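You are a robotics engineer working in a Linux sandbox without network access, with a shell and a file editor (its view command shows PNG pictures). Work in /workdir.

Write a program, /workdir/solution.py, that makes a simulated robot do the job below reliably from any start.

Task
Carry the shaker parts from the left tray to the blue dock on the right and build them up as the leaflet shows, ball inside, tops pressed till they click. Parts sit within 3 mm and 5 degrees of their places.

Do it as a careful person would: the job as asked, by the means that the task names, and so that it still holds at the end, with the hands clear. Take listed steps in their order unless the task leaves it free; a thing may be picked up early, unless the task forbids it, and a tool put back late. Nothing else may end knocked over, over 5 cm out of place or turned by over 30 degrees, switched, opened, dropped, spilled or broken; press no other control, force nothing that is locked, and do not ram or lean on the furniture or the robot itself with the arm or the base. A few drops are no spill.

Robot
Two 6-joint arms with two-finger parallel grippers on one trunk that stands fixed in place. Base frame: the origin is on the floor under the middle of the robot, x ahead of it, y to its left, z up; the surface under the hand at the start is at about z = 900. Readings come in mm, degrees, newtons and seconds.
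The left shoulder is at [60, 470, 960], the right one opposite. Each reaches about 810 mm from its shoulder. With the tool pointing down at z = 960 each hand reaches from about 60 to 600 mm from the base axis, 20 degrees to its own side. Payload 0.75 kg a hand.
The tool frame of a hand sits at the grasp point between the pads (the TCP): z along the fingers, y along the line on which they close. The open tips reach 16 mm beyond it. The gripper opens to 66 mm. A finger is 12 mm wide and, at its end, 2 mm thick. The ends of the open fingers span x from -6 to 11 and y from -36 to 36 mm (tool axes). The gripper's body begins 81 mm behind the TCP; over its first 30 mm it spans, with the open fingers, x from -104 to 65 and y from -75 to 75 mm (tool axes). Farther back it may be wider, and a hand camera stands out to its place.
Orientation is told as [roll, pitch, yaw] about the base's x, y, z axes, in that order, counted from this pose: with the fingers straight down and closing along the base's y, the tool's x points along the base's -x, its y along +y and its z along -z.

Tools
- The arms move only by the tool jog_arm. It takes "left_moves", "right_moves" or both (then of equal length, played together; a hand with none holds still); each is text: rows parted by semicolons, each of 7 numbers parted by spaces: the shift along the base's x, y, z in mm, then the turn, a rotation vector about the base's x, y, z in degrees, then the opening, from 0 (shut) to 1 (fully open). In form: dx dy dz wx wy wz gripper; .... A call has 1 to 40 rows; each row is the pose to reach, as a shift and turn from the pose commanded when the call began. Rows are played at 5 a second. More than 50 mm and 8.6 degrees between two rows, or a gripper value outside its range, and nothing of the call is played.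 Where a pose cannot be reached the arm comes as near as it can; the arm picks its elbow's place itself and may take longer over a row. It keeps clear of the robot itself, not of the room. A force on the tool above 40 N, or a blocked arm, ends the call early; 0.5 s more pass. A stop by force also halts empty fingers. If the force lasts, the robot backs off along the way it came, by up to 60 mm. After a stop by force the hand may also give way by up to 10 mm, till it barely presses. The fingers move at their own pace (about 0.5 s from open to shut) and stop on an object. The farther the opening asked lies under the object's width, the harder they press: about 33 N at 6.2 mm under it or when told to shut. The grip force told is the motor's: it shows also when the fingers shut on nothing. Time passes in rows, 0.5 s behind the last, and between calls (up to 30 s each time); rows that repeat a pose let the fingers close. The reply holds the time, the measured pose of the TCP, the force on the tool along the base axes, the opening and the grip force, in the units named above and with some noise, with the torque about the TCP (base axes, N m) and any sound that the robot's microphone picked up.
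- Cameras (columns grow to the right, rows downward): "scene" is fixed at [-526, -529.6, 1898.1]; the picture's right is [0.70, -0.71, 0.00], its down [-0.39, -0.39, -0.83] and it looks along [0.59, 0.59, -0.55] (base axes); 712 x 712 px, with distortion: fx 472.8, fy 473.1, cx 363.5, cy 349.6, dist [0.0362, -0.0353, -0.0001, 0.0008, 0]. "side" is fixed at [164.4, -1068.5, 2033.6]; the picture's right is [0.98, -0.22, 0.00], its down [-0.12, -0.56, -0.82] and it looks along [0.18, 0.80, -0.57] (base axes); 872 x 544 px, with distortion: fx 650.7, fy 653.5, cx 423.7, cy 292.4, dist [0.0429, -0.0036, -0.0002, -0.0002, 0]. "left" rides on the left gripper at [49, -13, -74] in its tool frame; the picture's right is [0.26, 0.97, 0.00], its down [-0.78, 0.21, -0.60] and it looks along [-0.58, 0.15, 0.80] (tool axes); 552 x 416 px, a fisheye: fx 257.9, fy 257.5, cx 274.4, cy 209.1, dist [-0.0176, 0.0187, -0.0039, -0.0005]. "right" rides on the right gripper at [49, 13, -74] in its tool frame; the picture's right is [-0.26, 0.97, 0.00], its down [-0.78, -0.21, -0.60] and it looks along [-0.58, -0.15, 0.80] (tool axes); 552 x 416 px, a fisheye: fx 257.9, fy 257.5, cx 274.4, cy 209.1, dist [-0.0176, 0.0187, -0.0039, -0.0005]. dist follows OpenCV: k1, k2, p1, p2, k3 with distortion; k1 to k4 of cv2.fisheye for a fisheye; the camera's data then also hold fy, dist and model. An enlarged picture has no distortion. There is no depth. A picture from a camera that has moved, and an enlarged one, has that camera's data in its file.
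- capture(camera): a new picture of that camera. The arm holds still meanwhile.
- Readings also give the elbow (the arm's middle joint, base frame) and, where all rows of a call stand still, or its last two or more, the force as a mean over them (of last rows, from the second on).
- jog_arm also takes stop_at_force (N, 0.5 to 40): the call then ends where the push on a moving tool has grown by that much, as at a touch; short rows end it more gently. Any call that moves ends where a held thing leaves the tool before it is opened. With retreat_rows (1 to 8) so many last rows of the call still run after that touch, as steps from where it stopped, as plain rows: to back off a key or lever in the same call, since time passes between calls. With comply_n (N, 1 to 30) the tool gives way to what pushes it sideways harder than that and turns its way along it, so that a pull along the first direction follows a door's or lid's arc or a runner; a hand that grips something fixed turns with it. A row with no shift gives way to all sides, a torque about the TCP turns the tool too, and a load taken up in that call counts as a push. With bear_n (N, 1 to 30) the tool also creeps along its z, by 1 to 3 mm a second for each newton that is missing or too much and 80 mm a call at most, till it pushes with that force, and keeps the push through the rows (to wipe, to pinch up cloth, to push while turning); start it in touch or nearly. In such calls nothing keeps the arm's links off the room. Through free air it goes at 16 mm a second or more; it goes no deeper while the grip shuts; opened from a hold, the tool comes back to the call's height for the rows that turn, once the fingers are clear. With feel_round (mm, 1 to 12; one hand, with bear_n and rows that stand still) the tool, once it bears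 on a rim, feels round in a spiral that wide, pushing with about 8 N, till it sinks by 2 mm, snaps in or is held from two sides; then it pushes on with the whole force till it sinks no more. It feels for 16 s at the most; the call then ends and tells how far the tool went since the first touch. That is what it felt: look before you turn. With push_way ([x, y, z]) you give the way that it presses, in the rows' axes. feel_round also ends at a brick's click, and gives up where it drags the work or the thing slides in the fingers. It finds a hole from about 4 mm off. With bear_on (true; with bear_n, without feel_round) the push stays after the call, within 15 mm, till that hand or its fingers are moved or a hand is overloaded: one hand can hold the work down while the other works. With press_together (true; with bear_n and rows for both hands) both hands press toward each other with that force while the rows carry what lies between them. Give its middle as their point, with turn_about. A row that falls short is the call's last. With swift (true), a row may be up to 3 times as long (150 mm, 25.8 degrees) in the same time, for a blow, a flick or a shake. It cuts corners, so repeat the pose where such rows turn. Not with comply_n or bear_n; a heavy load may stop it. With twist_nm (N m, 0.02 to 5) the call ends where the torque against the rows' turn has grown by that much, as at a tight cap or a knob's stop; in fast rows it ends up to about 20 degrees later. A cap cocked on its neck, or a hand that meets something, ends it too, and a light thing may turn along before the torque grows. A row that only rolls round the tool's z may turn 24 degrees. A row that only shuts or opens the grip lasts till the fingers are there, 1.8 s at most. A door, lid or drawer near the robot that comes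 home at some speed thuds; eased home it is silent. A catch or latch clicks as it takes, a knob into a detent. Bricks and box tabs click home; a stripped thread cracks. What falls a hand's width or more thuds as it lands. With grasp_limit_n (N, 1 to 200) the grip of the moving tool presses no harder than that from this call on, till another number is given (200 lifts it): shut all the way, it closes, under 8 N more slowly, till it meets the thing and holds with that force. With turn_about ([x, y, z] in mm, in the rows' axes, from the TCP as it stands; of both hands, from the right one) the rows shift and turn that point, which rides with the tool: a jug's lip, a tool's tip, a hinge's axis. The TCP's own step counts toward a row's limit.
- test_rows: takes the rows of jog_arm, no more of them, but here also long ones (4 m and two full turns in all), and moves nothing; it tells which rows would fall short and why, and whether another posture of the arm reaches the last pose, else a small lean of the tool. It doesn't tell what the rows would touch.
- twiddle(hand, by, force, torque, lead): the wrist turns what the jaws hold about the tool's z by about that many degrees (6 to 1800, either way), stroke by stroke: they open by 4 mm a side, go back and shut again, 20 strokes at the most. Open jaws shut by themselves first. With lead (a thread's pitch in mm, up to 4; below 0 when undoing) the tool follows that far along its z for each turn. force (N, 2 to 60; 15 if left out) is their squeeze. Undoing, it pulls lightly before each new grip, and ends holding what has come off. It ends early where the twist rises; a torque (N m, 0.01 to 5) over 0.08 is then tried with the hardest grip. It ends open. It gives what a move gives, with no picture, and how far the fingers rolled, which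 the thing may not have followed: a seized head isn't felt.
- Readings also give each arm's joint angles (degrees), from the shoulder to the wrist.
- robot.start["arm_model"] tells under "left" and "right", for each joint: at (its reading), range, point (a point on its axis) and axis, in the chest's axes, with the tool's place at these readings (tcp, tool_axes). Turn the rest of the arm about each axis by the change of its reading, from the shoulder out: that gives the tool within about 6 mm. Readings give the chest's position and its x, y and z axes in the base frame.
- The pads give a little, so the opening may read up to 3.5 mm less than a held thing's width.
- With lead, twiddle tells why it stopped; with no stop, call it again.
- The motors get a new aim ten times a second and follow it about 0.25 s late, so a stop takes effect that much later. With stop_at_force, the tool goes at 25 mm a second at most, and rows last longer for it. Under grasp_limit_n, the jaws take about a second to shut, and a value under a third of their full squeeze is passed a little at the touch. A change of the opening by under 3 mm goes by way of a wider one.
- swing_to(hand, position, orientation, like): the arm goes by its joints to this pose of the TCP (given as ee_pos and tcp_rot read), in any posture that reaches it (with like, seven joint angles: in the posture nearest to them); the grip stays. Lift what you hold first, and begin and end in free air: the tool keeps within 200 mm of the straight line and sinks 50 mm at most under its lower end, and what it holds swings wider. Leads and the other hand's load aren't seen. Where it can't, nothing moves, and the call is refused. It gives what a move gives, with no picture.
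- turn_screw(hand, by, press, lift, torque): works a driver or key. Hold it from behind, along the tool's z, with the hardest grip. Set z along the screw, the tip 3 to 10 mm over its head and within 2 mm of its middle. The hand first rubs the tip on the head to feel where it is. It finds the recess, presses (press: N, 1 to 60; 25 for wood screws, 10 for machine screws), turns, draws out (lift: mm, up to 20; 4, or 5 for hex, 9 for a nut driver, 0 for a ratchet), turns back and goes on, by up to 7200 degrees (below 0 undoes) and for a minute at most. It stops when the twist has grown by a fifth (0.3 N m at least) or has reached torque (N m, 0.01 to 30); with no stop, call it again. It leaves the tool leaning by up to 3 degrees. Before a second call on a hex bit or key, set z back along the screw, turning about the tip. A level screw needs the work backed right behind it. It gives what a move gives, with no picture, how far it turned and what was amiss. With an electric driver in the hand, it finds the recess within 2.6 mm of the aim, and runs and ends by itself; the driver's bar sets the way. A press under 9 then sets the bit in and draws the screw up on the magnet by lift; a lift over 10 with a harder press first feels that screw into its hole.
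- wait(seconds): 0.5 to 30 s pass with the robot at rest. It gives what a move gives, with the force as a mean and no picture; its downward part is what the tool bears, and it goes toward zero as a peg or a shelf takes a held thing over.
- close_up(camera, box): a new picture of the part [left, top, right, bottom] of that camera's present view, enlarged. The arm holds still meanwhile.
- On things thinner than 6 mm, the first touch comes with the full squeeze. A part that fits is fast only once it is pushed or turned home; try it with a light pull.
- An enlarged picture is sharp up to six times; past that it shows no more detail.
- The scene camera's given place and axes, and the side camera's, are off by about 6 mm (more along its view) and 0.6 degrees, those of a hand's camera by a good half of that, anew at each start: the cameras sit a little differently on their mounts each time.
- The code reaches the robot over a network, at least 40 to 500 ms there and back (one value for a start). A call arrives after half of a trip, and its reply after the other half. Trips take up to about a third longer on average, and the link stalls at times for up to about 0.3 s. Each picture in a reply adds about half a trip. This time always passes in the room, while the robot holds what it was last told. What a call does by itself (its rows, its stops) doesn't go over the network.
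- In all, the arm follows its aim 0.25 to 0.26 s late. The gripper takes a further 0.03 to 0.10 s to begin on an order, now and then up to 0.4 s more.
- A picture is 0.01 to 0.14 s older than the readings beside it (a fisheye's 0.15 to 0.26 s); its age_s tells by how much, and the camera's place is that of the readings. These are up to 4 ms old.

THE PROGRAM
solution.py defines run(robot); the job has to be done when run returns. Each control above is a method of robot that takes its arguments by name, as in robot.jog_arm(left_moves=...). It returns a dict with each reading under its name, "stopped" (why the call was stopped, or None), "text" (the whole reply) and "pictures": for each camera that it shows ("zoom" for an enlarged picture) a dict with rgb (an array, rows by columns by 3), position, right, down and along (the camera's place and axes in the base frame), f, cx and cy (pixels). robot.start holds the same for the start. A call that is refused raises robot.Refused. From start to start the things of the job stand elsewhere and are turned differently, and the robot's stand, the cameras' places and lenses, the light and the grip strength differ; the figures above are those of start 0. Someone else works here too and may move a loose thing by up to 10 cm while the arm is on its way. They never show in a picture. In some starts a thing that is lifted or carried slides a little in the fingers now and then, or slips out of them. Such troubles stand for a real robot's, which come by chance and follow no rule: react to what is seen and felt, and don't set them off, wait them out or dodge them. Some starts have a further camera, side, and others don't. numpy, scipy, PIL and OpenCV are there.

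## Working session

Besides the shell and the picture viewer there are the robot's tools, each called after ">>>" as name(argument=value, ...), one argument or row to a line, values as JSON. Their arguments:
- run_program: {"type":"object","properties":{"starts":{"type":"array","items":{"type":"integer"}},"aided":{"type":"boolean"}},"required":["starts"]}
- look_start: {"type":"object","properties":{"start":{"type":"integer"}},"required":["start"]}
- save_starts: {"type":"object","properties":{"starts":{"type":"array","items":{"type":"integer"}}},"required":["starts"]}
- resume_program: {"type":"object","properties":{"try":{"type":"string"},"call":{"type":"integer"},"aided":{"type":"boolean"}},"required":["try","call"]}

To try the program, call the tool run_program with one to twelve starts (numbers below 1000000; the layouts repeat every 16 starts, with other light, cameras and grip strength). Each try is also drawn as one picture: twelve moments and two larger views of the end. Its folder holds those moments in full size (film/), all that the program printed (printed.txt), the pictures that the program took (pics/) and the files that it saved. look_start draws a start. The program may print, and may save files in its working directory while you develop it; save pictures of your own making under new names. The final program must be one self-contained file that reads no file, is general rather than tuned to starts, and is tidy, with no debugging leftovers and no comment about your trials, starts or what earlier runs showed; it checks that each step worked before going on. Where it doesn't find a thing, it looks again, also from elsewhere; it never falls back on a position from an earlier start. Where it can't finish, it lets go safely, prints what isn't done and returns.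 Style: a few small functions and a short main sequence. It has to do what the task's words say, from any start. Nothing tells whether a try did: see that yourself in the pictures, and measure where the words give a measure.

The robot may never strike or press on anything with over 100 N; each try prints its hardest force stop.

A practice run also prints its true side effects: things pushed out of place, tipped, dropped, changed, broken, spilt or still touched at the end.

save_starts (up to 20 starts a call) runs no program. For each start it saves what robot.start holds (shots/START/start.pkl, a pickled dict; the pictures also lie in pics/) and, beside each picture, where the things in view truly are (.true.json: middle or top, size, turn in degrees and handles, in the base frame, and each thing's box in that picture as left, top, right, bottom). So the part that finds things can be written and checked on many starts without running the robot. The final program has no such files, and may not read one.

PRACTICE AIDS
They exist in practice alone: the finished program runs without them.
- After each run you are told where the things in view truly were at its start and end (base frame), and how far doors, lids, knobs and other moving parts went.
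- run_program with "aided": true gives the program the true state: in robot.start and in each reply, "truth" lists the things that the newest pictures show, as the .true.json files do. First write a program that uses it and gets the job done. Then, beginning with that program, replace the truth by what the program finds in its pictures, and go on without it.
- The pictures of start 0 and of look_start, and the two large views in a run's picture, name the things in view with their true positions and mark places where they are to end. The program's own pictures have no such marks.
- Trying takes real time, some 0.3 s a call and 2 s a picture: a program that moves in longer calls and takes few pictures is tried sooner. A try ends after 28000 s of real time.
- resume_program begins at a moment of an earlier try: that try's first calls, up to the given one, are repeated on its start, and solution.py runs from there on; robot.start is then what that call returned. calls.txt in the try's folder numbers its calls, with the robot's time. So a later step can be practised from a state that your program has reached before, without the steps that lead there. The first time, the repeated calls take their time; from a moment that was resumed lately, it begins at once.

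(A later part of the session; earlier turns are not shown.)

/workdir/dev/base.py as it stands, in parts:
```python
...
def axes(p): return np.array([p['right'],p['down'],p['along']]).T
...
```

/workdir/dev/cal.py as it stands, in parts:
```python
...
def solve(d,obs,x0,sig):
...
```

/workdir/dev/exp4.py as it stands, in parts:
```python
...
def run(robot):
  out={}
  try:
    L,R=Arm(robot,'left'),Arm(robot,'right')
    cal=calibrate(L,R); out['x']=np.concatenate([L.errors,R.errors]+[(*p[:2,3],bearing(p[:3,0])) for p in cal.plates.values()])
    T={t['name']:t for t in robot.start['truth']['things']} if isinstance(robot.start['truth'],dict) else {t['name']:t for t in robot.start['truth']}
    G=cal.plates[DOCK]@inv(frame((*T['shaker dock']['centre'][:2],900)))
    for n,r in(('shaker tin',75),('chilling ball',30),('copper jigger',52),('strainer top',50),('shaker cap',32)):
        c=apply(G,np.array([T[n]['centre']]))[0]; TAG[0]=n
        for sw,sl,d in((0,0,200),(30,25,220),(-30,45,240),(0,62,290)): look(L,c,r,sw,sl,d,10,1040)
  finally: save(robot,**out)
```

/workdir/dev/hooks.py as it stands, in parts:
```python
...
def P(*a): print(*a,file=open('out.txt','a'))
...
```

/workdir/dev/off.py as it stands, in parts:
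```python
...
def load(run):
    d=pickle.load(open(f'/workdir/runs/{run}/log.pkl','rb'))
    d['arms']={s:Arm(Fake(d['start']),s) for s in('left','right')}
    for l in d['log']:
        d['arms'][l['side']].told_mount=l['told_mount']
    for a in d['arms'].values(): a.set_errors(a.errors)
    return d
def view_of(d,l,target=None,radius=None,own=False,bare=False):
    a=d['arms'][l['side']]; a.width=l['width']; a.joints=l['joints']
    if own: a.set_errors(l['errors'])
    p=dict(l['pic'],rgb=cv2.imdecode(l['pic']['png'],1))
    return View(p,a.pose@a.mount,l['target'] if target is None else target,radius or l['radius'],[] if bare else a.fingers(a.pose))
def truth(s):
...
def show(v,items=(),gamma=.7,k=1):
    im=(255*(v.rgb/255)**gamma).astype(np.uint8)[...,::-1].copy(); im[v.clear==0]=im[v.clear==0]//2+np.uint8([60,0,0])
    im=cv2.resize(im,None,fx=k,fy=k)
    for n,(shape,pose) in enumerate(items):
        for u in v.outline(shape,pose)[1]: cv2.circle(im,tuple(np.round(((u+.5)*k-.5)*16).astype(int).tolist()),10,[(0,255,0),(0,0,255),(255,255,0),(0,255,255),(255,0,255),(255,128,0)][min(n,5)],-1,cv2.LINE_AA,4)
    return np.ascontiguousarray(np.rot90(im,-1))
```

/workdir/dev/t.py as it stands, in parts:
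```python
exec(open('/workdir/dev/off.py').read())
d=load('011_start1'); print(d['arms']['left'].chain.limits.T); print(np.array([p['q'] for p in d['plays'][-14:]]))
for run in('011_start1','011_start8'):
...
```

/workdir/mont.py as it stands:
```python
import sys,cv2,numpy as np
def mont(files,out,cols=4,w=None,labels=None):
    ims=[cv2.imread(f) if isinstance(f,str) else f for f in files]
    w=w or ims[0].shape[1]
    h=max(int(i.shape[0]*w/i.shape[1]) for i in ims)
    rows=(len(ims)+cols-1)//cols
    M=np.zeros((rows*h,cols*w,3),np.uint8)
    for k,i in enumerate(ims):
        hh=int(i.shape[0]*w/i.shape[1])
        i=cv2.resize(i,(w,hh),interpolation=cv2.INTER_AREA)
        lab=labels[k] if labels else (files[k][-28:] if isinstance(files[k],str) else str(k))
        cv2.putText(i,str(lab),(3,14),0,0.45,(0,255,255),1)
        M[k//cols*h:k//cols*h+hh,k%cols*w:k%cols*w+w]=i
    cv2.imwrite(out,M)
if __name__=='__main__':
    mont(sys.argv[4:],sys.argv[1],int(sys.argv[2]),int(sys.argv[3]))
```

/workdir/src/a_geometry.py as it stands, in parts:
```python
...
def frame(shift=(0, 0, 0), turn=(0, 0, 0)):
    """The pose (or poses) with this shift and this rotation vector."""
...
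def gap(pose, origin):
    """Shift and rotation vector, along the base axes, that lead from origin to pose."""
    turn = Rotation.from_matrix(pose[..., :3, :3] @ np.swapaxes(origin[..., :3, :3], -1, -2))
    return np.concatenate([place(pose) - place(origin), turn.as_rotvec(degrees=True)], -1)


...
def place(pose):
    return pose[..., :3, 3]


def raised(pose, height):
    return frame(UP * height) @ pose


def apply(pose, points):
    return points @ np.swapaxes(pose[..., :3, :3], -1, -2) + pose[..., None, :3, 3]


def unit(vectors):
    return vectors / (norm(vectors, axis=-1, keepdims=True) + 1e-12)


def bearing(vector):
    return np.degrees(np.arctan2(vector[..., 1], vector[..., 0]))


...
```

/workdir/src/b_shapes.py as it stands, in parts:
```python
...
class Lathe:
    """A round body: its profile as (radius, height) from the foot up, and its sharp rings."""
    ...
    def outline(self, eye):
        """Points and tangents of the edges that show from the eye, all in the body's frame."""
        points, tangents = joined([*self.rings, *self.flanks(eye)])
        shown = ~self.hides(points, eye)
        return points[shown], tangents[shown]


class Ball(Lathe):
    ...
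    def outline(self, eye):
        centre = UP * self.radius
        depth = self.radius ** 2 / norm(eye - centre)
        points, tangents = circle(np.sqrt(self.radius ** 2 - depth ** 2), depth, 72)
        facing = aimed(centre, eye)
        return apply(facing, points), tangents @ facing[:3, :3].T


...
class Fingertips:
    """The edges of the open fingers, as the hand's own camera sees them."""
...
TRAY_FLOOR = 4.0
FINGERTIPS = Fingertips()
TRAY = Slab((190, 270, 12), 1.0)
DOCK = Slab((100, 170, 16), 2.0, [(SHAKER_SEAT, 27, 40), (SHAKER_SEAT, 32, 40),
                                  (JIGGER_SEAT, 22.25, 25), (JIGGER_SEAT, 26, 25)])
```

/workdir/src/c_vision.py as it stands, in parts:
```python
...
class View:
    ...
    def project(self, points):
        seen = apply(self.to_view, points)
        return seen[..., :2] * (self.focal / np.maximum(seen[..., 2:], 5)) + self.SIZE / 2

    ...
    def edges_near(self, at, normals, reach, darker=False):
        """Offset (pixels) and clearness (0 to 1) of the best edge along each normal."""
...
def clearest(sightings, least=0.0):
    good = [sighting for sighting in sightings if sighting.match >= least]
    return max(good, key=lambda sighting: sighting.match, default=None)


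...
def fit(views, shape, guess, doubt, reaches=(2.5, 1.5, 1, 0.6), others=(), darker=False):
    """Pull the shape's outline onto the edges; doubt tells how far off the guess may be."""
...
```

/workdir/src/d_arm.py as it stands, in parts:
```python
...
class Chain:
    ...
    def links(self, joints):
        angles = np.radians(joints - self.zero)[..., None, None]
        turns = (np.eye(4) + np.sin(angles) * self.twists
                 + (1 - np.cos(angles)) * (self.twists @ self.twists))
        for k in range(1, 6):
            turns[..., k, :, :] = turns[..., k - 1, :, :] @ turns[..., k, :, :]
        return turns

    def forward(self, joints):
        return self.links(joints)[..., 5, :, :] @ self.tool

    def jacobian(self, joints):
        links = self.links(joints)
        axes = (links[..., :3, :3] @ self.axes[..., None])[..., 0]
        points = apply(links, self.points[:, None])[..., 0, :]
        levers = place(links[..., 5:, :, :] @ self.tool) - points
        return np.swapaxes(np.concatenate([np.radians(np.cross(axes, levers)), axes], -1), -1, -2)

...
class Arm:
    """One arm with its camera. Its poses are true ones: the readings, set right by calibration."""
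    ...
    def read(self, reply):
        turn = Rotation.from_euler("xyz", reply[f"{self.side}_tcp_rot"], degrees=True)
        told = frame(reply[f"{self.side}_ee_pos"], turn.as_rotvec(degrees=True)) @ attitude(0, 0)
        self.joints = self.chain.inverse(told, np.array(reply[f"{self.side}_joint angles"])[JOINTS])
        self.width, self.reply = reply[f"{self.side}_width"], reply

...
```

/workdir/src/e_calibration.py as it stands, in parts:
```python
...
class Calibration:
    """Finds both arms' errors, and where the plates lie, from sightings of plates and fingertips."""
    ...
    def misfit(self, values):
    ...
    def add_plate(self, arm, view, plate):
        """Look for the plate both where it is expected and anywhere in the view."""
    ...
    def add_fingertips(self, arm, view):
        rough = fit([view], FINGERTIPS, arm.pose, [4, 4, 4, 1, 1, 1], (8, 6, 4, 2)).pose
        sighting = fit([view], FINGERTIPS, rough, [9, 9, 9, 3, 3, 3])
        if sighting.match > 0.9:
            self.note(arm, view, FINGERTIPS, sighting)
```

View /workdir/v/011_start8.png

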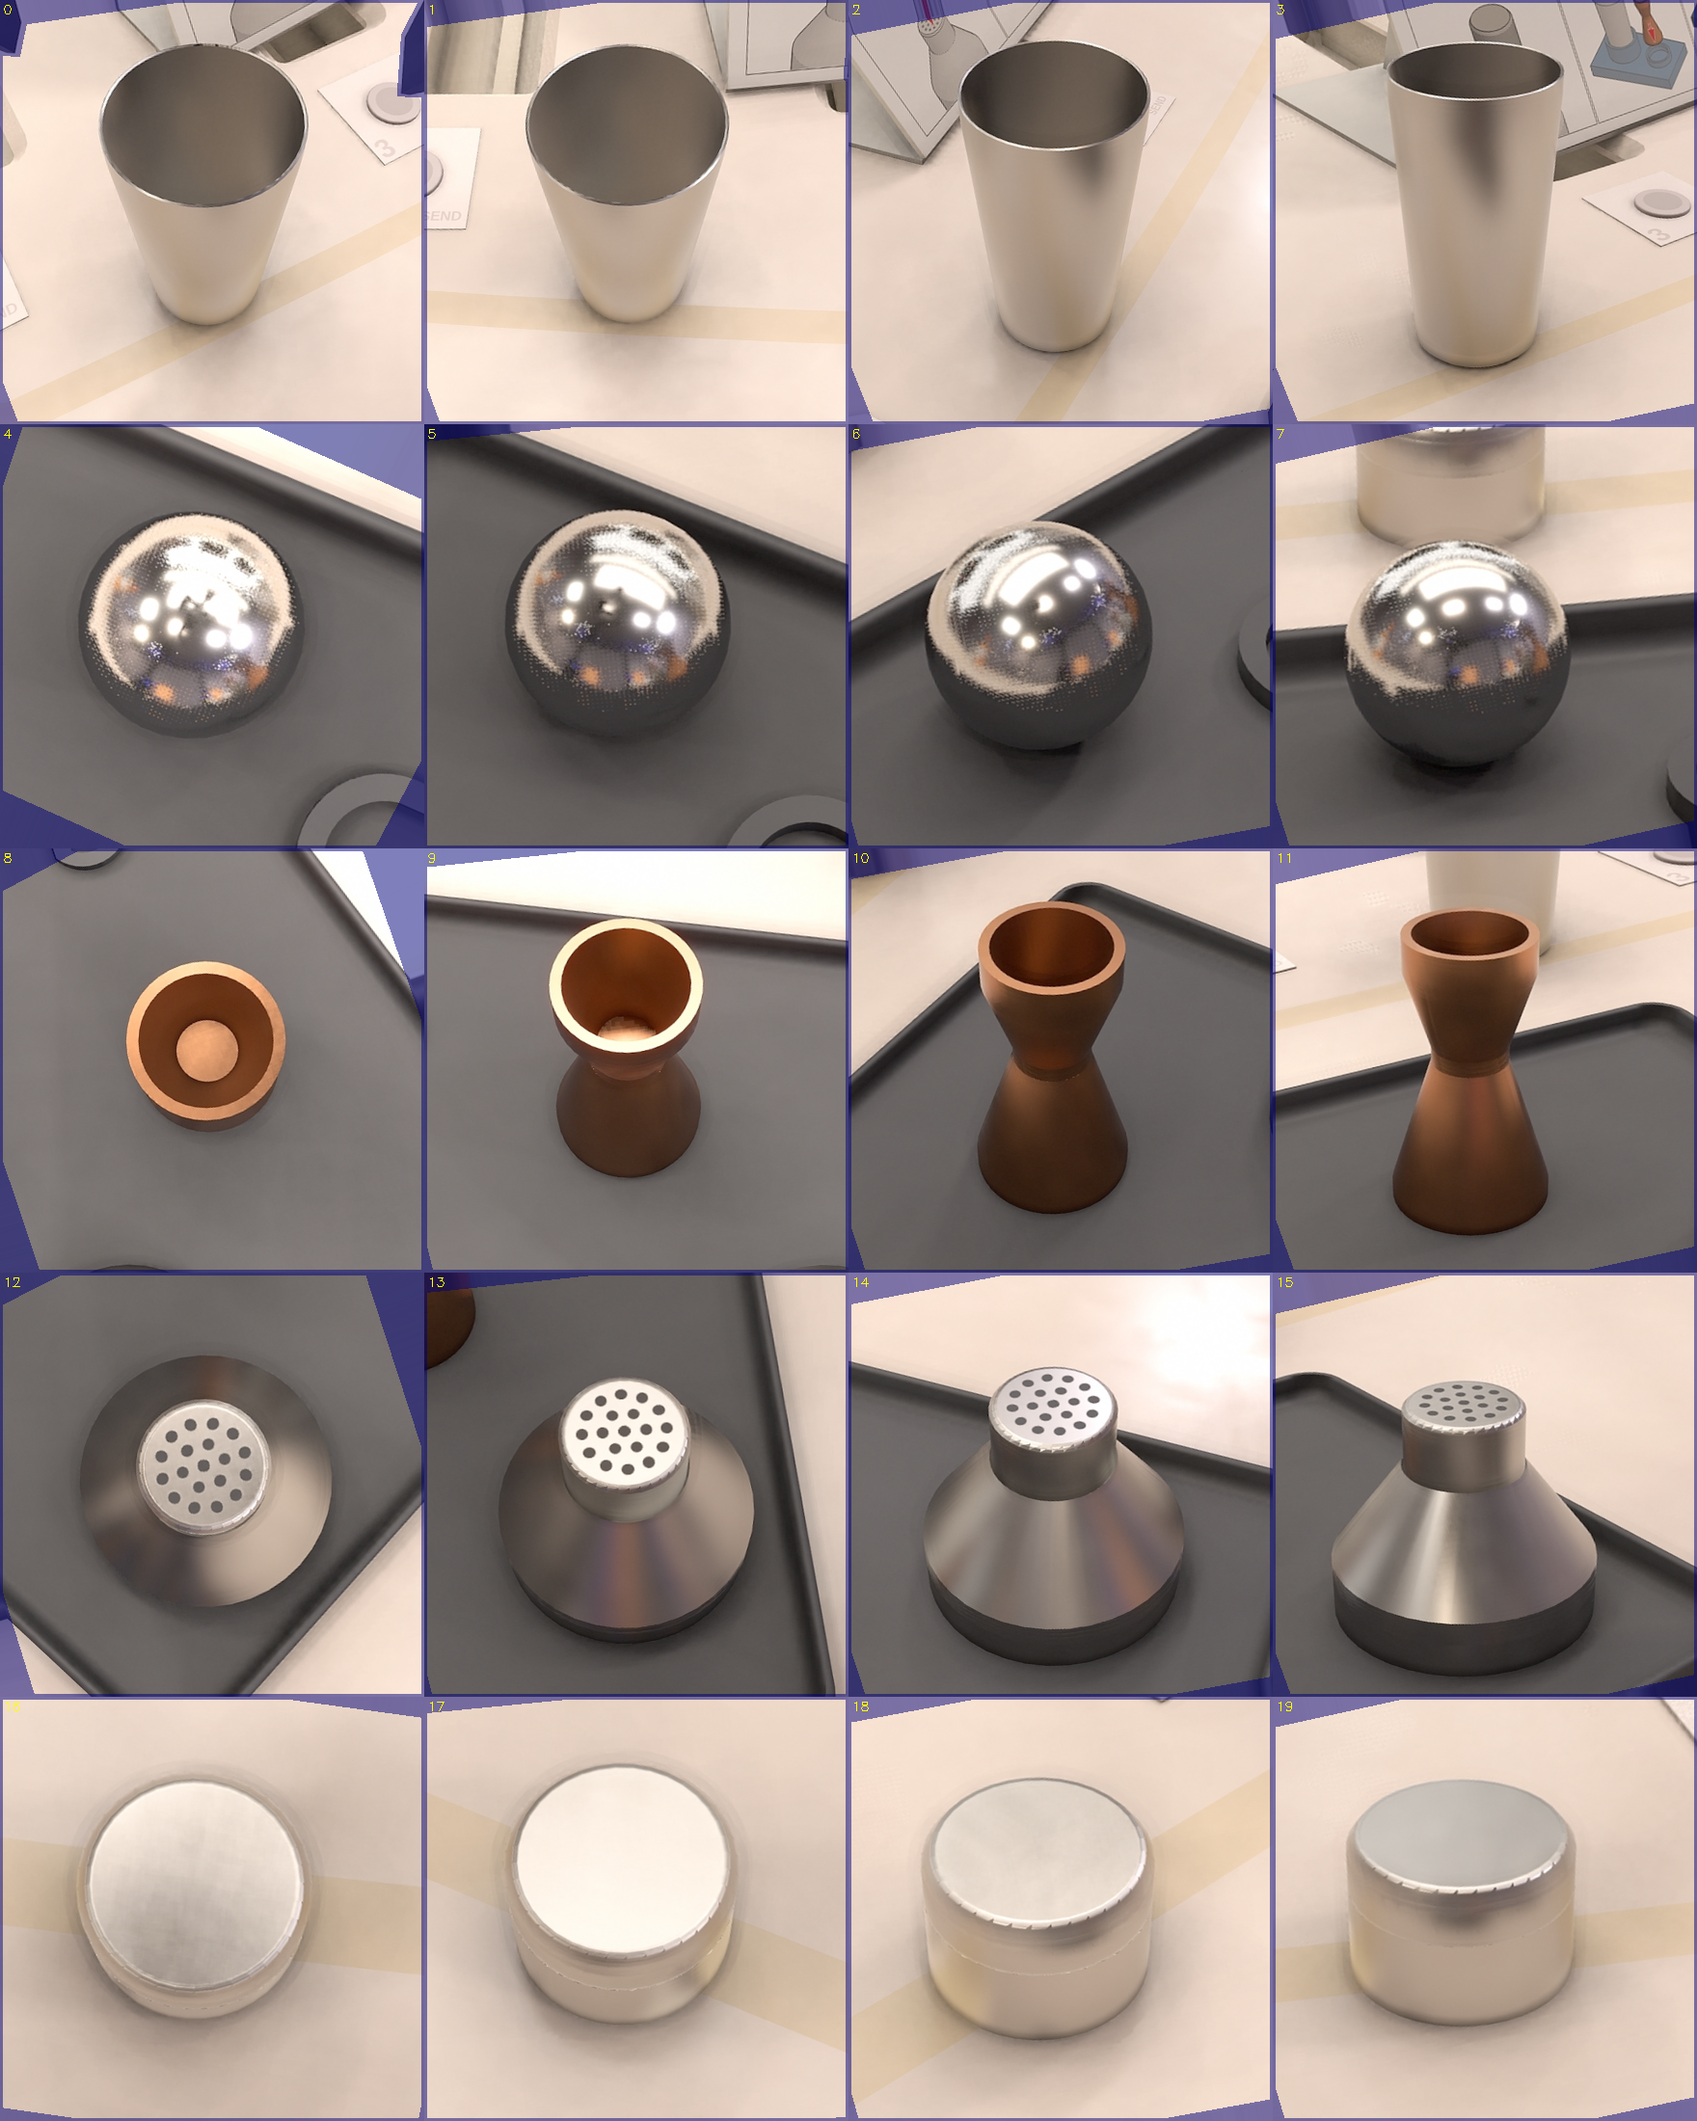

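```bash
cd /workdir && rm -f v/*.png; cat > dev/prof.py <<'E'
exec(open('/workdir/dev/off.py').read())
M={'shaker tin':(lambda g:Lathe([(g[0],0),(g[1],g[2])],[(g[3],g[2]),(g[0]+g[5],g[4])]),[23,28.5,105,28.2,1,0]),
'strainer top':(lambda g:Lathe([(g[0],0),(g[1],g[2]),(g[3],g[4]),(g[7],g[6]-2),(g[5],g[6])],[(g[0],0),(g[1],g[2]),(g[3],g[4]),(g[5],g[6])]),[31.5,31.5,12,14,37,12.8,52,14]),
'shaker cap':(lambda g:Lathe([(g[0],0),(g[3],g[2]-2.5),(g[1],g[2])],[(g[0],0),(g[1],g[2])]),[17,15.4,23,17]),
'copper jigger':(lambda g:Lathe([(g[0],0),(g[0],g[1]),(g[2],g[3]),(g[2],g[4]),(g[5],g[6]),(g[5],g[7])],[(g[0],0),(g[5],g[7]),(g[8],g[7])]),[20,3,9.3,38,42,15.5,63,71,13]),
'chilling ball':(lambda g:Ball(g[0]),[16])}
D=[(load(r),s) for r,s in(('011_start1',1),('011_start8',8))]; ims=[]
for name,(mk,g0) in M.items():
    g=np.array(g0,float); sets=[]
    for d,s in D:
        ls=[l for l in d['log'] if l['tag']==name]; vs=[view_of(d,l,own=True) for l in ls]; t=truth(s)[name]
        z=900+4*(t['centre'][2]-t['size'][2]/2>902)
        p=fit(vs,mk(g),frame((*ls[0]['target'][:2],z)),[5,5,.1,.01,.01,.01],(5,4,3,2,1)).pose; sets.append((vs,p))
    V=[(v,p,k) for k,(vs,p) in enumerate(sets) for v in vs]; n=len(g); x=np.r_[g,np.zeros(6+3*len(V))]
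    prior=np.diag(np.r_[[1.5]*n,[5,5,.5]*2,[.3]*3*len(V)]**-2); x0=x.copy()
    for reach in(1.5,1,1,.7,.7,.5):
        J=[];O=[];W=[]
        for i,(v,p,k) in enumerate(V):
            pose=frame(x[n+3*k:n+3*k+3]+x[n+6+3*i:n+9+3*i])@p; sh=mk(x[:n]); P,at,nr=v.outline(sh,pose)
            o,w=v.edges_near(at,nr,max(reach/v.scale,2)); j=np.zeros((len(P),len(x)))
            for a in range(3): j[:,n+3*k+a]=j[:,n+6+3*i+a]=((v.project(P+.01*np.eye(3)[a])-at)*nr).sum(1)/.01
            for a in range(n):
                P2,at2,_=v.outline(mk(x[:n]+.01*np.eye(n)[a]),pose); dd=norm(P[:,None]-P2,axis=2); m=dd.argmin(1)
                j[:,a]=((at2[m]-at)*nr).sum(1)/.01*(dd.min(1)<.3)
            J.append(j*v.scale);O.append(o*v.scale);W.append(w)
        J,O,W=map(np.concatenate,(J,O,W)); st=0*x
        for wd in np.geomspace(reach,.2,5):
            w=W/(1+((O-J@st)/wd)**2)**2; A=J.T*w/(3*wd)**2; st=np.linalg.solve(A@J+prior,A@O+prior@(x0-x))
        x=x+st
    print(name,t['size'],x[:n],x[n:n+6],'per view rms',x[n+6:].std(),'hits',(W*(abs(O-J@st)<.3)).mean())
    for i in(1,len(V)-3,len(V)-1):
        v,p,k=V[i]; ims.append(show(v,[(mk(x[:n]),frame(x[n+3*k:n+3*k+3]+x[n+6+3*i:n+9+3*i])@p)]))
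mont([ims[3*j+i] for i in range(3) for j in range(5)],'v/a.png',5,390)
E
python dev/prof.py
```

```text
shaker tin [57.0, 57.0, 105.0] [ 22.74  28.94 105.86  28.03   0.79  -0.97] [-0.79  0.04  0.19 -0.57  0.23 -0.12] per view rms 0.12359196909282627 hits 0.7350035
strainer top [63.0, 63.0, 52.0] [31.5  31.57 14.02 14.5  37.24 13.19 51.38 13.97] [-0.07  0.12  0.38 -0.13  0.05  0.2 ] per view rms 0.10467815669108446 hits 0.76487243
shaker cap [34.0, 34.0, 23.0] [16.9  15.44 23.15 17.02] [-0.22  0.08  0.16 -0.15  0.04  0.51] per view rms 0.10636574282706841 hits 0.88454515
copper jigger [40.0, 40.0, 71.0] [19.86  4.05  9.48 38.21 42.51 16.02 62.7  71.46 13.5 ] [-0.27  0.23  0.37 -0.4   0.16  0.37] per view rms 0.19863153775852205 hits 0.85931844
chilling ball [32.0, 32.0, 32.0] [16.01] [-0.1  -0.11  0.74  0.16 -0.   -0.2 ] per view rms 0.11372636709128667 hits 0.84754395
```

View /workdir/v/a.png

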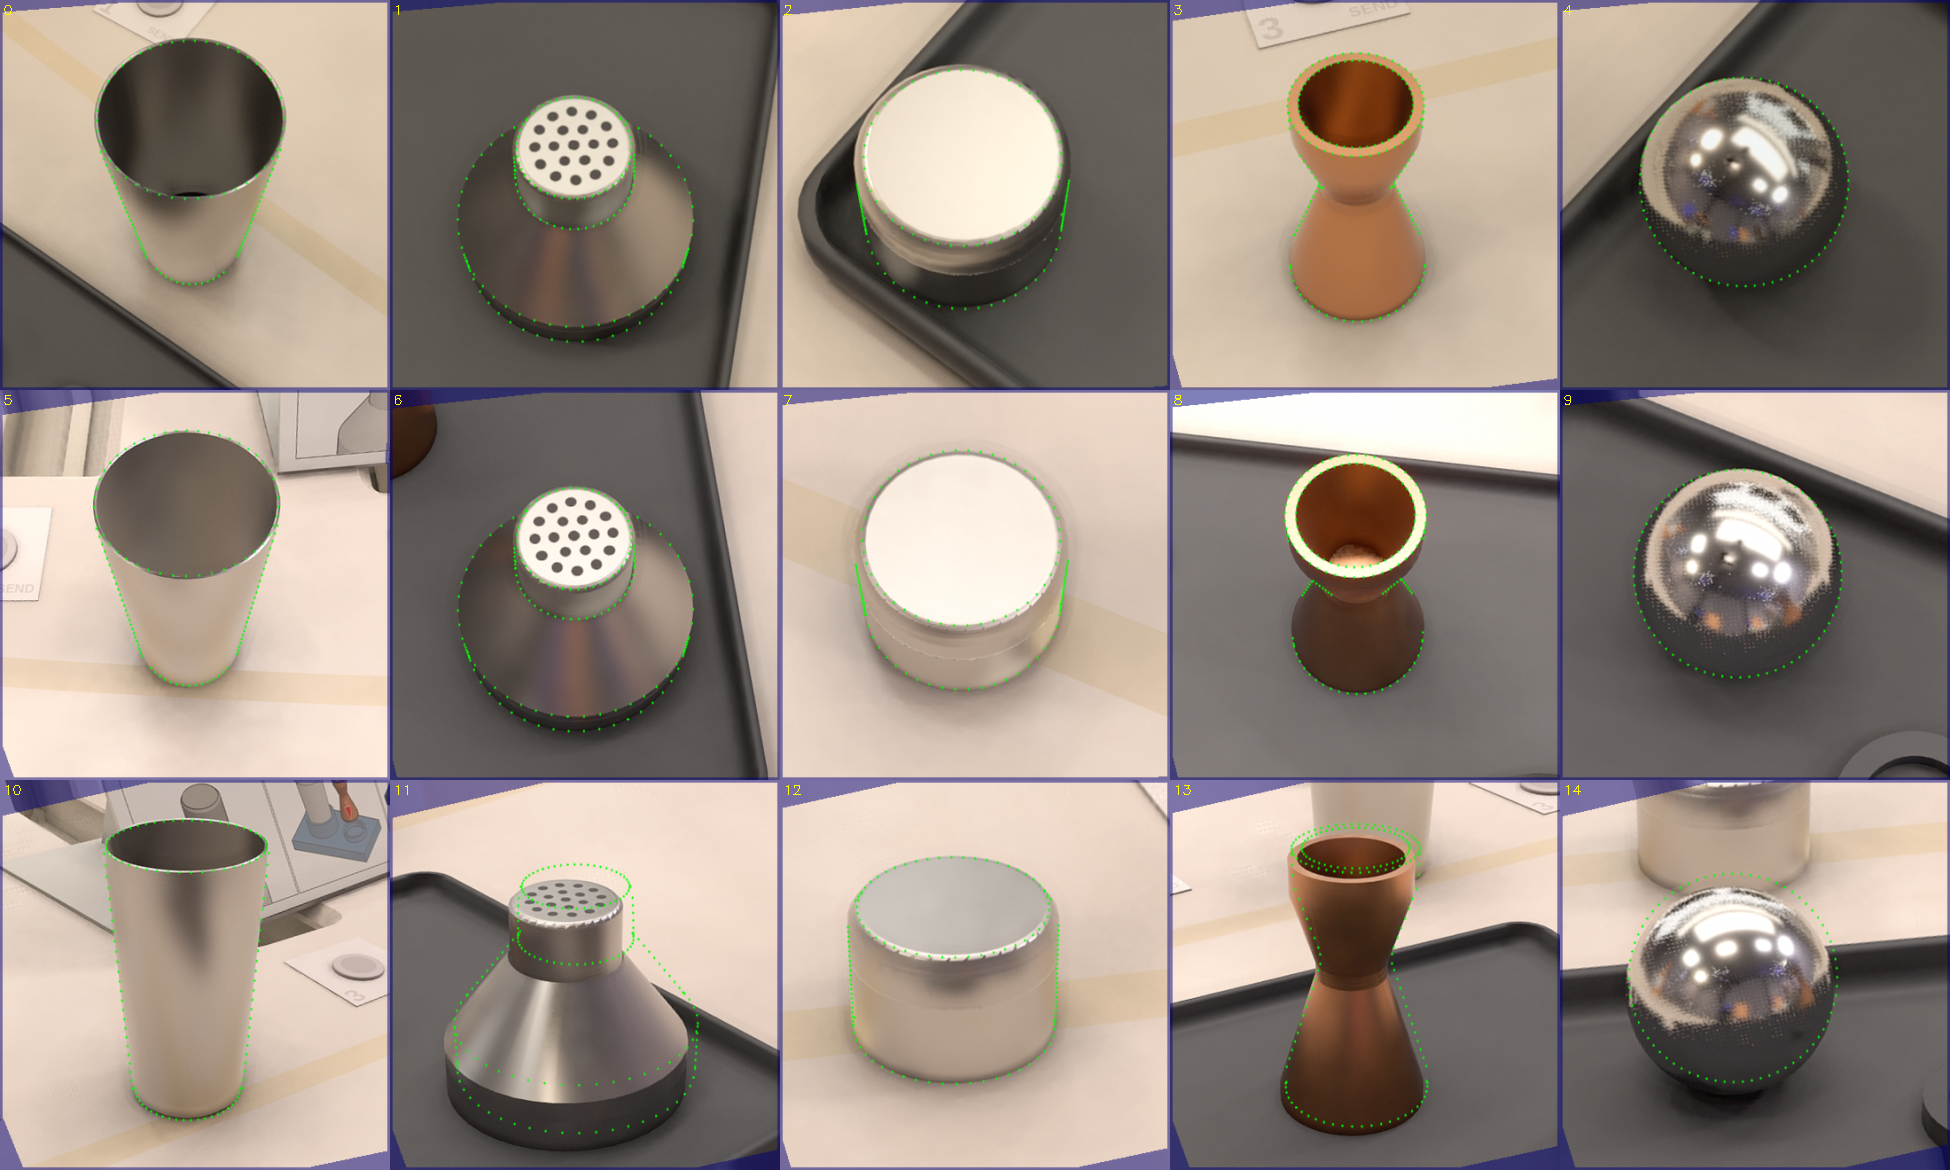

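```bash
cd /workdir && python - <<'E'
p='/workdir/src/b_shapes.py'; s=open(p).read()
s=s.replace("FINGERTIPS = Fingertips()\n","""TIN = Lathe([(22.5, 0), (28.6, 105.6)], [(21.7, 0.6), (28.1, 105.6)])
BALL = Ball(16)
STRAINER = Lathe([(31.5, 0), (31.5, 14), (14.3, 37.3), (14, 49.5), (13.2, 51.5)],
                 [(31.5, 0), (31.5, 14), (14.4, 37.3), (13.2, 51.5)])
CAP = Lathe([(17, 0), (17, 20.7), (15.4, 23.1)], [(16.9, 0), (15.4, 23.1)])
JIGGER = Lathe([(20, 0), (20, 4), (9.5, 38), (9.5, 42.5), (16, 62.7), (16, 71.3)],
               [(19.9, 0), (16, 71.3), (13.5, 71.3)])
CUP = Lathe([(24, 0), (33, 88)], [(24, 0), (33, 88)])
FINGERTIPS = Fingertips()
""")
open(p,'w').write(s)
E
cat > dev/t.py <<'E'
exec(open('/workdir/dev/off.py').read())
S={'shaker tin':TIN,'strainer top':STRAINER,'shaker cap':CAP,'copper jigger':JIGGER,'chilling ball':BALL}
for r,s in(('011_start1',1),('011_start8',8)):
    d=load(r); a=d['arms']['left']
    for l in d['log']:
        if l['tag'] not in S: continue
        t=truth(s)[l['tag']]; z=900+4*(t['centre'][2]-t['size'][2]/2>902); g=frame((*l['target'][:2],z)); v=view_of(d,l,own=True)
        f=clearest(fit([v],S[l['tag']],raised(g,dz),[5,5,5,.3,.3,.01],(5,4,3,2,1,.6)) for dz in(0,-3))
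        q=l['joints']; L=a.chain.links(q); pts=apply(L,a.chain.points[:,None])[:,0]; out=unit((place(l['pose'])-pts[1])*[1,1,0]); rr=lambda p:(p-pts[1])@out
        el,wr,tc=rr(pts[2]),rr(pts[4]),rr(place(l['pose'])); t1=(0.8*el*.7+0.75*(el*.38+wr*.62)+.75*(wr+(tc-wr)*.45))/100
        e=v.pose[:3,:3].T@gap(f.pose,g)[:3]
        print(f"{l['tag']:14s}",q.round(0),f'{t1:5.2f}',f'{f.match:.2f}',e)
E
python dev/t.py
```

```text
shaker tin     [ 10.  35.  36.  -3. 100.   0.]  8.09 0.71 [-1.35  1.72 -1.8 ]
shaker tin     [ 14.  29.  44. -11.  96.  33.]  7.70 0.71 [-1.99  1.66  0.95]
shaker tin     [ -4.   3.  87.  23.  67. -50.]  5.44 0.72 [-0.18  1.6  -0.5 ]
shaker tin     [ 13. -26. 124.  -7.  31.   6.]  2.50 0.82 [-0.61  1.68 -0.87]
chilling ball  [  4.  26.  50.  -3. 110.   1.]  7.27 0.94 [-2.15  1.25 -0.59]
chilling ball  [ 10.   3.  88. -11.  79.  37.]  5.31 0.94 [-2.08  1.67 -0.36]
chilling ball  [-16. -16. 113.  27.  62. -59.]  3.34 0.92 [-0.69  1.9   1.8 ]
chilling ball  [ 10. -50. 143. -11.  35.  11.]  0.26 0.97 [-1.25  2.11  0.21]
copper jigger  [43. 41. 33. -2. 82.  0.]  8.73 0.95 [ 0.04  1.45 -0.87]
copper jigger  [ 48.  39.  28. -10.  92.  18.]  8.40 0.94 [-0.86  2.12 -0.36]
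copper jigger  [ 31.  26.  58.  22.  71. -44.]  7.71 0.96 [ 0.63  0.7  -1.55]
copper jigger  [ 44.  -4. 108.  -5.  26.   3.]  4.84 0.99 [ 0.03  1.86 -1.27]
strainer top   [ 30.  40.  32.  -2. 119.   0.]  8.28 0.96 [-2.52  0.84 -1.4 ]
strainer top   [ 36.   6.  81. -11.  81.  36.]  5.68 0.85 [-0.17  2.42  0.3 ]
strainer top   [ 11. -13. 109.  27.  64. -58.]  3.68 0.89 [ 0.95  1.12 -2.42]
strainer top   [ 35. -45. 140.  -9.  34.   9.]  0.63 0.82 [ 0.07  2.11 -0.97]
shaker cap     [  5.   7.  79.  -2. 105.   1.]  5.49 0.80 [-3.17  1.17 -1.82]
shaker cap     [ 13. -18. 111. -12.  77.  40.]  2.99 0.92 [-1.15  1.91  0.75]
shaker cap     [-27. -36. 129.  29.  72. -68.]  1.22 0.91 [-0.24  1.81 -1.34]
shaker tin     [37. 31. 45.  4. 86.  2.]  7.99 0.86 [ 1.35  2.15 -0.4 ]
shaker tin     [43. 38. 27. -8. 99. 35.]  8.31 0.80 [ 0.43  2.31 -0.18]
shaker tin     [ 24.  14.  73.  29.  71. -46.]  6.58 0.73 [ 1.03  1.63 -0.4 ]
shaker tin     [ 39. -16. 116.   2.  29.   4.]  3.64 0.91 [ 0.23  2.96 -1.26]
chilling ball  [21. 17. 70.  4. 99.  2.]  6.58 0.90 [-1.53  2.91  1.41]
chilling ball  [28. -3. 95. -5. 78. 40.]  4.67 0.91 [-1.91  2.54  0.96]
chilling ball  [ -2. -21. 118.  35.  66. -61.]  2.78 0.96 [-0.12  3.   -0.58]
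chilling ball  [ 26. -58. 147.  -1.  40.   9.] -0.38 0.82 [2.62 3.85 3.34]
copper jigger  [ 38.  29.  49.   4. 114.   2.]  7.50 1.00 [-1.78  1.03 -0.18]
copper jigger  [44.  0. 87. -5. 82. 38.]  5.01 0.98 [-1.14  2.02  0.08]
copper jigger  [ 16. -18. 112.  34.  67. -58.]  3.07 0.98 [ 0.29  1.99 -1.41]
copper jigger  [ 41. -53. 142.   0.  40.   7.] -0.04 0.98 [ 2.36  3.54 -0.63]
strainer top   [ 50.  23.  60.   4. 109.   2.]  7.06 0.94 [-2.13  1.49 -0.06]
strainer top   [57. -4. 93. -5. 80. 39.]  4.60 0.86 [-0.18  2.38  0.62]
strainer top   [ 27. -21. 117.  35.  68. -60.]  2.72 0.88 [ 0.98  1.53 -1.61]
strainer top   [ 55. -59. 145.  -1.  42.   9.] -0.47 0.86 [ 4.71  4.77 -1.67]
shaker cap     [ 21.  34.  38.   4. 111.   2.]  7.91 0.83 [-1.17  2.49  1.24]
shaker cap     [26. 14. 75. -5. 81. 38.]  6.49 0.95 [-2.37  1.97  4.25]
shaker cap     [  3.  -5. 105.  33.  60. -56.]  4.53 0.89 [-0.1   3.25  0.62]
shaker cap     [ 22. -31. 132.   3.  34.   4.]  1.93 0.89 [-1.33  3.47 -0.83]
```

```bash
cd /workdir && cat > dev/t.py <<'E'
exec(open('/workdir/dev/off.py').read())
RUNS=['009_start0']+[f'010_start{s}' for s in (1,2,3,5,7,13)]
C=[]
for run in RUNS:
    d=load(run); A=d['arms']; c=Calibration(A.values())
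    def vw(l,**k):
        a=A[l['side']]; a.joints=l['joints']; return view_of(d,l,apply(a.pose@a.mount@inv(l['camera']),l['target'][None])[0])
    for i in [0,2,5,6,7,9,4,8,3, 1,12,15,16,17,19,14,18,13, 10,11,20,21]:
        l=d['log'][i]; a=A[l['side']]; a.joints=l['joints']
        c.add_fingertips(a,view_of(d,l,place(a.pose),70,bare=True)) if i<2 else c.add_plate(a,vw(l),DOCK if l['tag']=='dock' else TRAY)
    C.append(c)
def torques(a,q):
    L=a.chain.links(q); pts=apply(L,a.chain.points[:,None])[...,0,:]; ax=(L[...,:3,:3]@a.chain.axes[...,None])[...,0]
    hand=apply(L[...,5,:,:]@a.chain.tool,np.array([[COM[0],0,COM[1]]]))[...,0,:]
    out=0
    for m,p,n in((.8,pts[...,1,:]*.3+pts[...,2,:]*.7,2),(.75,pts[...,2,:]*.38+pts[...,4,:]*.62,3),(.72,hand,6)):
        out=out+(np.cross(p[...,None,:]-pts,[0,0,-9.81*m])*ax).sum(-1)/1000*(np.arange(6)<n)
    return out
cache={}
def pose_at(self,q):
    k=(id(self),q.tobytes(),tuple(COM))
    if k not in cache: cache[k]=torques(self,q)
    t=cache[k]
    return self.base@self.chain.forward(q+self.offsets+self.ex[:6]*np.tanh(t/T0)+self.ex[6:]*t)
Arm.pose_at=pose_at
for COM,T0,sg in(((-20,-115),1,[1e-4]*12),)+tuple(((-20,-115),t0,[.4]*6+[1e-4]*6) for t0 in(.01,.03,.1,.3))+(((-8,-115),.1,[.4]*6+[1e-4]*6),((-8,-115),.03,[.4]*6+[1e-4]*6),((-20,-115),.1,[.4]*6+[.1,.1,.1,.5,.5,.5])):
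    costs=[]; EX=[]
    for c in C:
        x0=np.concatenate([a.errors for a in c.shots]+[(*p[:2,3],bearing(p[:3,0])) for p in c.plates.values()]+[np.zeros(24)])
        def f(x):
            for a,e in zip(c.shots,x[42:].reshape(2,12)): a.ex=e*sg
            return np.r_[c.misfit(x[:42]),x[42:]]
        r=least_squares(f,x0,loss='soft_l1',f_scale=2); costs.append((r.fun[36:-24]**2).sum()); EX+=[np.r_[a.ex,a.errors[15:17]] for a in c.shots]
    print(COM,T0,np.round(costs,1),round(sum(costs))); print('   ',np.mean(EX,0)); print('   ',np.std(EX,0))
E
time python dev/t.py
```

```text
(-20, -115) 1 [53.3 34.5 80.1 36.1 37.7 49.4 88. ] 379
    [-0.    0.   -0.    0.   -0.    0.    0.   -0.   -0.    0.   -0.    0.    0.09 -0.09]
    [0.   0.   0.   0.   0.   0.   0.   0.   0.   0.   0.   0.   0.22 0.32]
(-20, -115) 0.01 [48.6 31.7 61.5 30.  32.5 37.1 36.3] 278
    [ 0.    0.02 -0.04  0.03  0.01 -0.03  0.   -0.   -0.    0.    0.   -0.    0.08 -0.1 ]
    [0.   0.06 0.07 0.03 0.02 0.06 0.   0.   0.   0.   0.   0.   0.22 0.32]
(-20, -115) 0.03 [48.4 31.8 63.2 30.4 33.5 37.8 37. ] 282
    [ 0.    0.02 -0.04  0.04  0.02 -0.01  0.   -0.   -0.   -0.    0.    0.    0.07 -0.11]
    [0.   0.07 0.07 0.04 0.03 0.03 0.   0.   0.   0.   0.   0.   0.22 0.32]
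(-20, -115) 0.1 [39.8 31.1 63.3 29.3 28.2 31.7 34.3] 258
    [ 0.    0.06 -0.03  0.06  0.03 -0.    0.   -0.   -0.   -0.    0.   -0.    0.01 -0.15]
    [0.   0.12 0.06 0.08 0.05 0.01 0.   0.   0.   0.   0.   0.   0.19 0.33]
(-20, -115) 0.3 [36.3 31.1 53.7 28.  25.3 25.5 32.4] 232
    [-0.    0.07 -0.02  0.08  0.02 -0.    0.   -0.   -0.   -0.   -0.    0.   -0.04 -0.19]
    [0.   0.09 0.07 0.14 0.09 0.   0.   0.   0.   0.   0.   0.   0.17 0.34]
(-8, -115) 0.1 [36.2 31.9 52.9 30.7 25.4 28.3 28.6] 234
    [-0.    0.06 -0.02  0.05  0.01 -0.    0.   -0.   -0.   -0.   -0.    0.   -0.04 -0.17]
    [0.   0.12 0.06 0.09 0.04 0.   0.   0.   0.   0.   0.   0.   0.18 0.33]
(-8, -115) 0.03 [39.  32.8 56.7 31.3 28.5 38.6 34.3] 261
    [-0.    0.03 -0.02  0.03  0.01 -0.   -0.    0.   -0.   -0.   -0.    0.    0.01 -0.14]
    [0.   0.07 0.06 0.04 0.03 0.01 0.   0.   0.   0.   0.   0.   0.19 0.32]
(-20, -115) 0.1 [31.2 26.2 43.2 25.2 20.4 24.1 27.3] 198
    [-0.    0.07 -0.02  0.07  0.04 -0.    0.   -0.01 -0.02 -0.05 -0.03 -0.   -0.02 -0.17]
    [0.   0.08 0.08 0.05 0.04 0.01 0.   0.01 0.03 0.28 0.2  0.   0.18 0.32]
real	0m54.766s
user	1m26.994s
sys	0m0.564s
```

```bash
cd /workdir && cat > dev/t.py <<'E'
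exec(open('/workdir/dev/off.py').read())
COM=(-10,-115)
def torques(a,q):
    L=a.chain.links(q); pts=apply(L,a.chain.points[:,None])[...,0,:]; ax=(L[...,:3,:3]@a.chain.axes[...,None])[...,0]
    hand=apply(L[...,5,:,:]@a.chain.tool,np.array([[COM[0],0,COM[1]]]))[...,0,:]
    out=0
    for m,p,n in((.8,pts[...,1,:]*.3+pts[...,2,:]*.7,2),(.75,pts[...,2,:]*.38+pts[...,4,:]*.62,3),(.72,hand,6)):
        out=out+(np.cross(p[...,None,:]-pts,[0,0,-9.81*m])*ax).sum(-1)/1000*(np.arange(6)<n)
    return out
for r in('011_start1','011_start8'):
    d=load(r)
    for s in('left','right'):
        a=d['arms'][s]; pl=[p for p in d['plays'] if p['side']==s]; q,aim,F=(np.array([p[k] for p in pl]) for k in('q','aim','F'))
        J=a.chain.jacobian(q); J[:,:3]=np.degrees(J[:,:3])/1000; tau=np.einsum('nij,ni->nj',J,F); lag=q-aim; g=torques(a,q); mv=np.sign(q-np.array([p['q0'] for p in pl]))
        print(r,s,len(pl))
        for j in range(6):
            A=np.c_[lag[:,j],g[:,j],np.ones(len(q))]; c=np.linalg.lstsq(A,tau[:,j])[0]
            B=np.c_[mv[:,j],g[:,j],g[:,j]*mv[:,j],np.ones(len(q))]; e=np.linalg.lstsq(B,lag[:,j])[0]
            print('  ',j,c,'sd',round(tau[:,j].std(),3),'res',round((tau[:,j]-A@c).std(),3),'| lag',e,round((lag[:,j]-B@e).std(),2))
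E
python dev/t.py
```

```text
011_start1 left 35
   0 [0.14 0.   0.08] sd 0.329 res 0.327 | lag [-0.12  0.    0.   -0.11] 0.14
   1 [-0.38  0.19 -0.28] sd 0.9 res 0.72 | lag [-0.46  0.14 -0.06 -0.08] 0.46
   2 [ 2.26 -2.02  6.27] sd 2.242 res 1.36 | lag [ 1.83  0.41 -0.69 -0.92] 0.41
   3 [-0.02 -0.66  0.04] sd 0.178 res 0.142 | lag [-0.15  0.06  0.66  0.15] 0.21
   4 [-1.02 -1.41  0.35] sd 1.518 res 1.42 | lag [-0.04  0.01 -0.9  -0.11] 0.35
   5 [0.02 2.4  0.  ] sd 0.025 res 0.024 | lag [-0.16 69.6   3.58 -0.01] 0.23
011_start1 right 15
   0 [0.64 0.   0.13] sd 0.372 res 0.319 | lag [-0.22  0.    0.   -0.03] 0.21
   1 [-0.38  0.11  0.21] sd 0.483 res 0.275 | lag [-0.38  0.14 -0.08  0.18] 0.41
   2 [ 3.92 -0.23 -0.61] sd 2.045 res 1.133 | lag [-1.47  0.06  0.36  0.29] 0.35
   3 [ 0.02 -0.45 -0.02] sd 0.221 res 0.213 | lag [-0.06  0.95 -0.36 -0.03] 0.13
   4 [-0.57  2.1   0.02] sd 1.367 res 1.334 | lag [-0.13  0.26 -0.54 -0.01] 0.3
   5 [ 0.04 -2.44 -0.01] sd 0.028 res 0.025 | lag [-0.17 79.28 77.92 -0.09] 0.24
011_start8 left 35
   0 [ 0.03  0.   -0.05] sd 0.373 res 0.373 | lag [-0.13  0.    0.   -0.17] 0.36
   1 [-0.27  0.18 -0.29] sd 0.645 res 0.374 | lag [ 0.08  0.09 -0.18  0.38] 0.49
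   2 [ 2.24 -1.94  6.08] sd 2.173 res 1.053 | lag [ 2.14  0.66 -0.8  -1.75] 0.43
   3 [-0.01 -0.58 -0.03] sd 0.177 res 0.152 | lag [-0.21 -0.55  1.16  0.25] 0.39
   4 [-1.49 -0.91  0.36] sd 1.458 res 1.244 | lag [-0.32  1.08  0.95 -0.14] 0.37
   5 [-0.01  1.77 -0.  ] sd 0.027 res 0.026 | lag [ -0.09 -80.92 -50.3    0.12] 0.4
011_start8 right 15
   0 [0.38 0.   0.01] sd 0.314 res 0.3 | lag [-0.18  0.    0.   -0.04] 0.17
   1 [-0.19  0.03  0.34] sd 0.298 res 0.261 | lag [-0.44  0.19 -0.08  0.1 ] 0.36
   2 [ 3.4   0.94 -4.25] sd 1.772 res 0.846 | lag [-1.04 -0.14  0.22  0.93] 0.35
   3 [-0.07 -0.13 -0.05] sd 0.178 res 0.175 | lag [-0.03  1.09 -0.43 -0.06] 0.17
   4 [-0.04  1.41 -0.03] sd 1.143 res 1.126 | lag [-0.08  0.4  -0.22 -0.08] 0.13
   5 [0.06 0.29 0.01] sd 0.032 res 0.023 | lag [ -0.13 195.78 131.12  -0.03] 0.3
```

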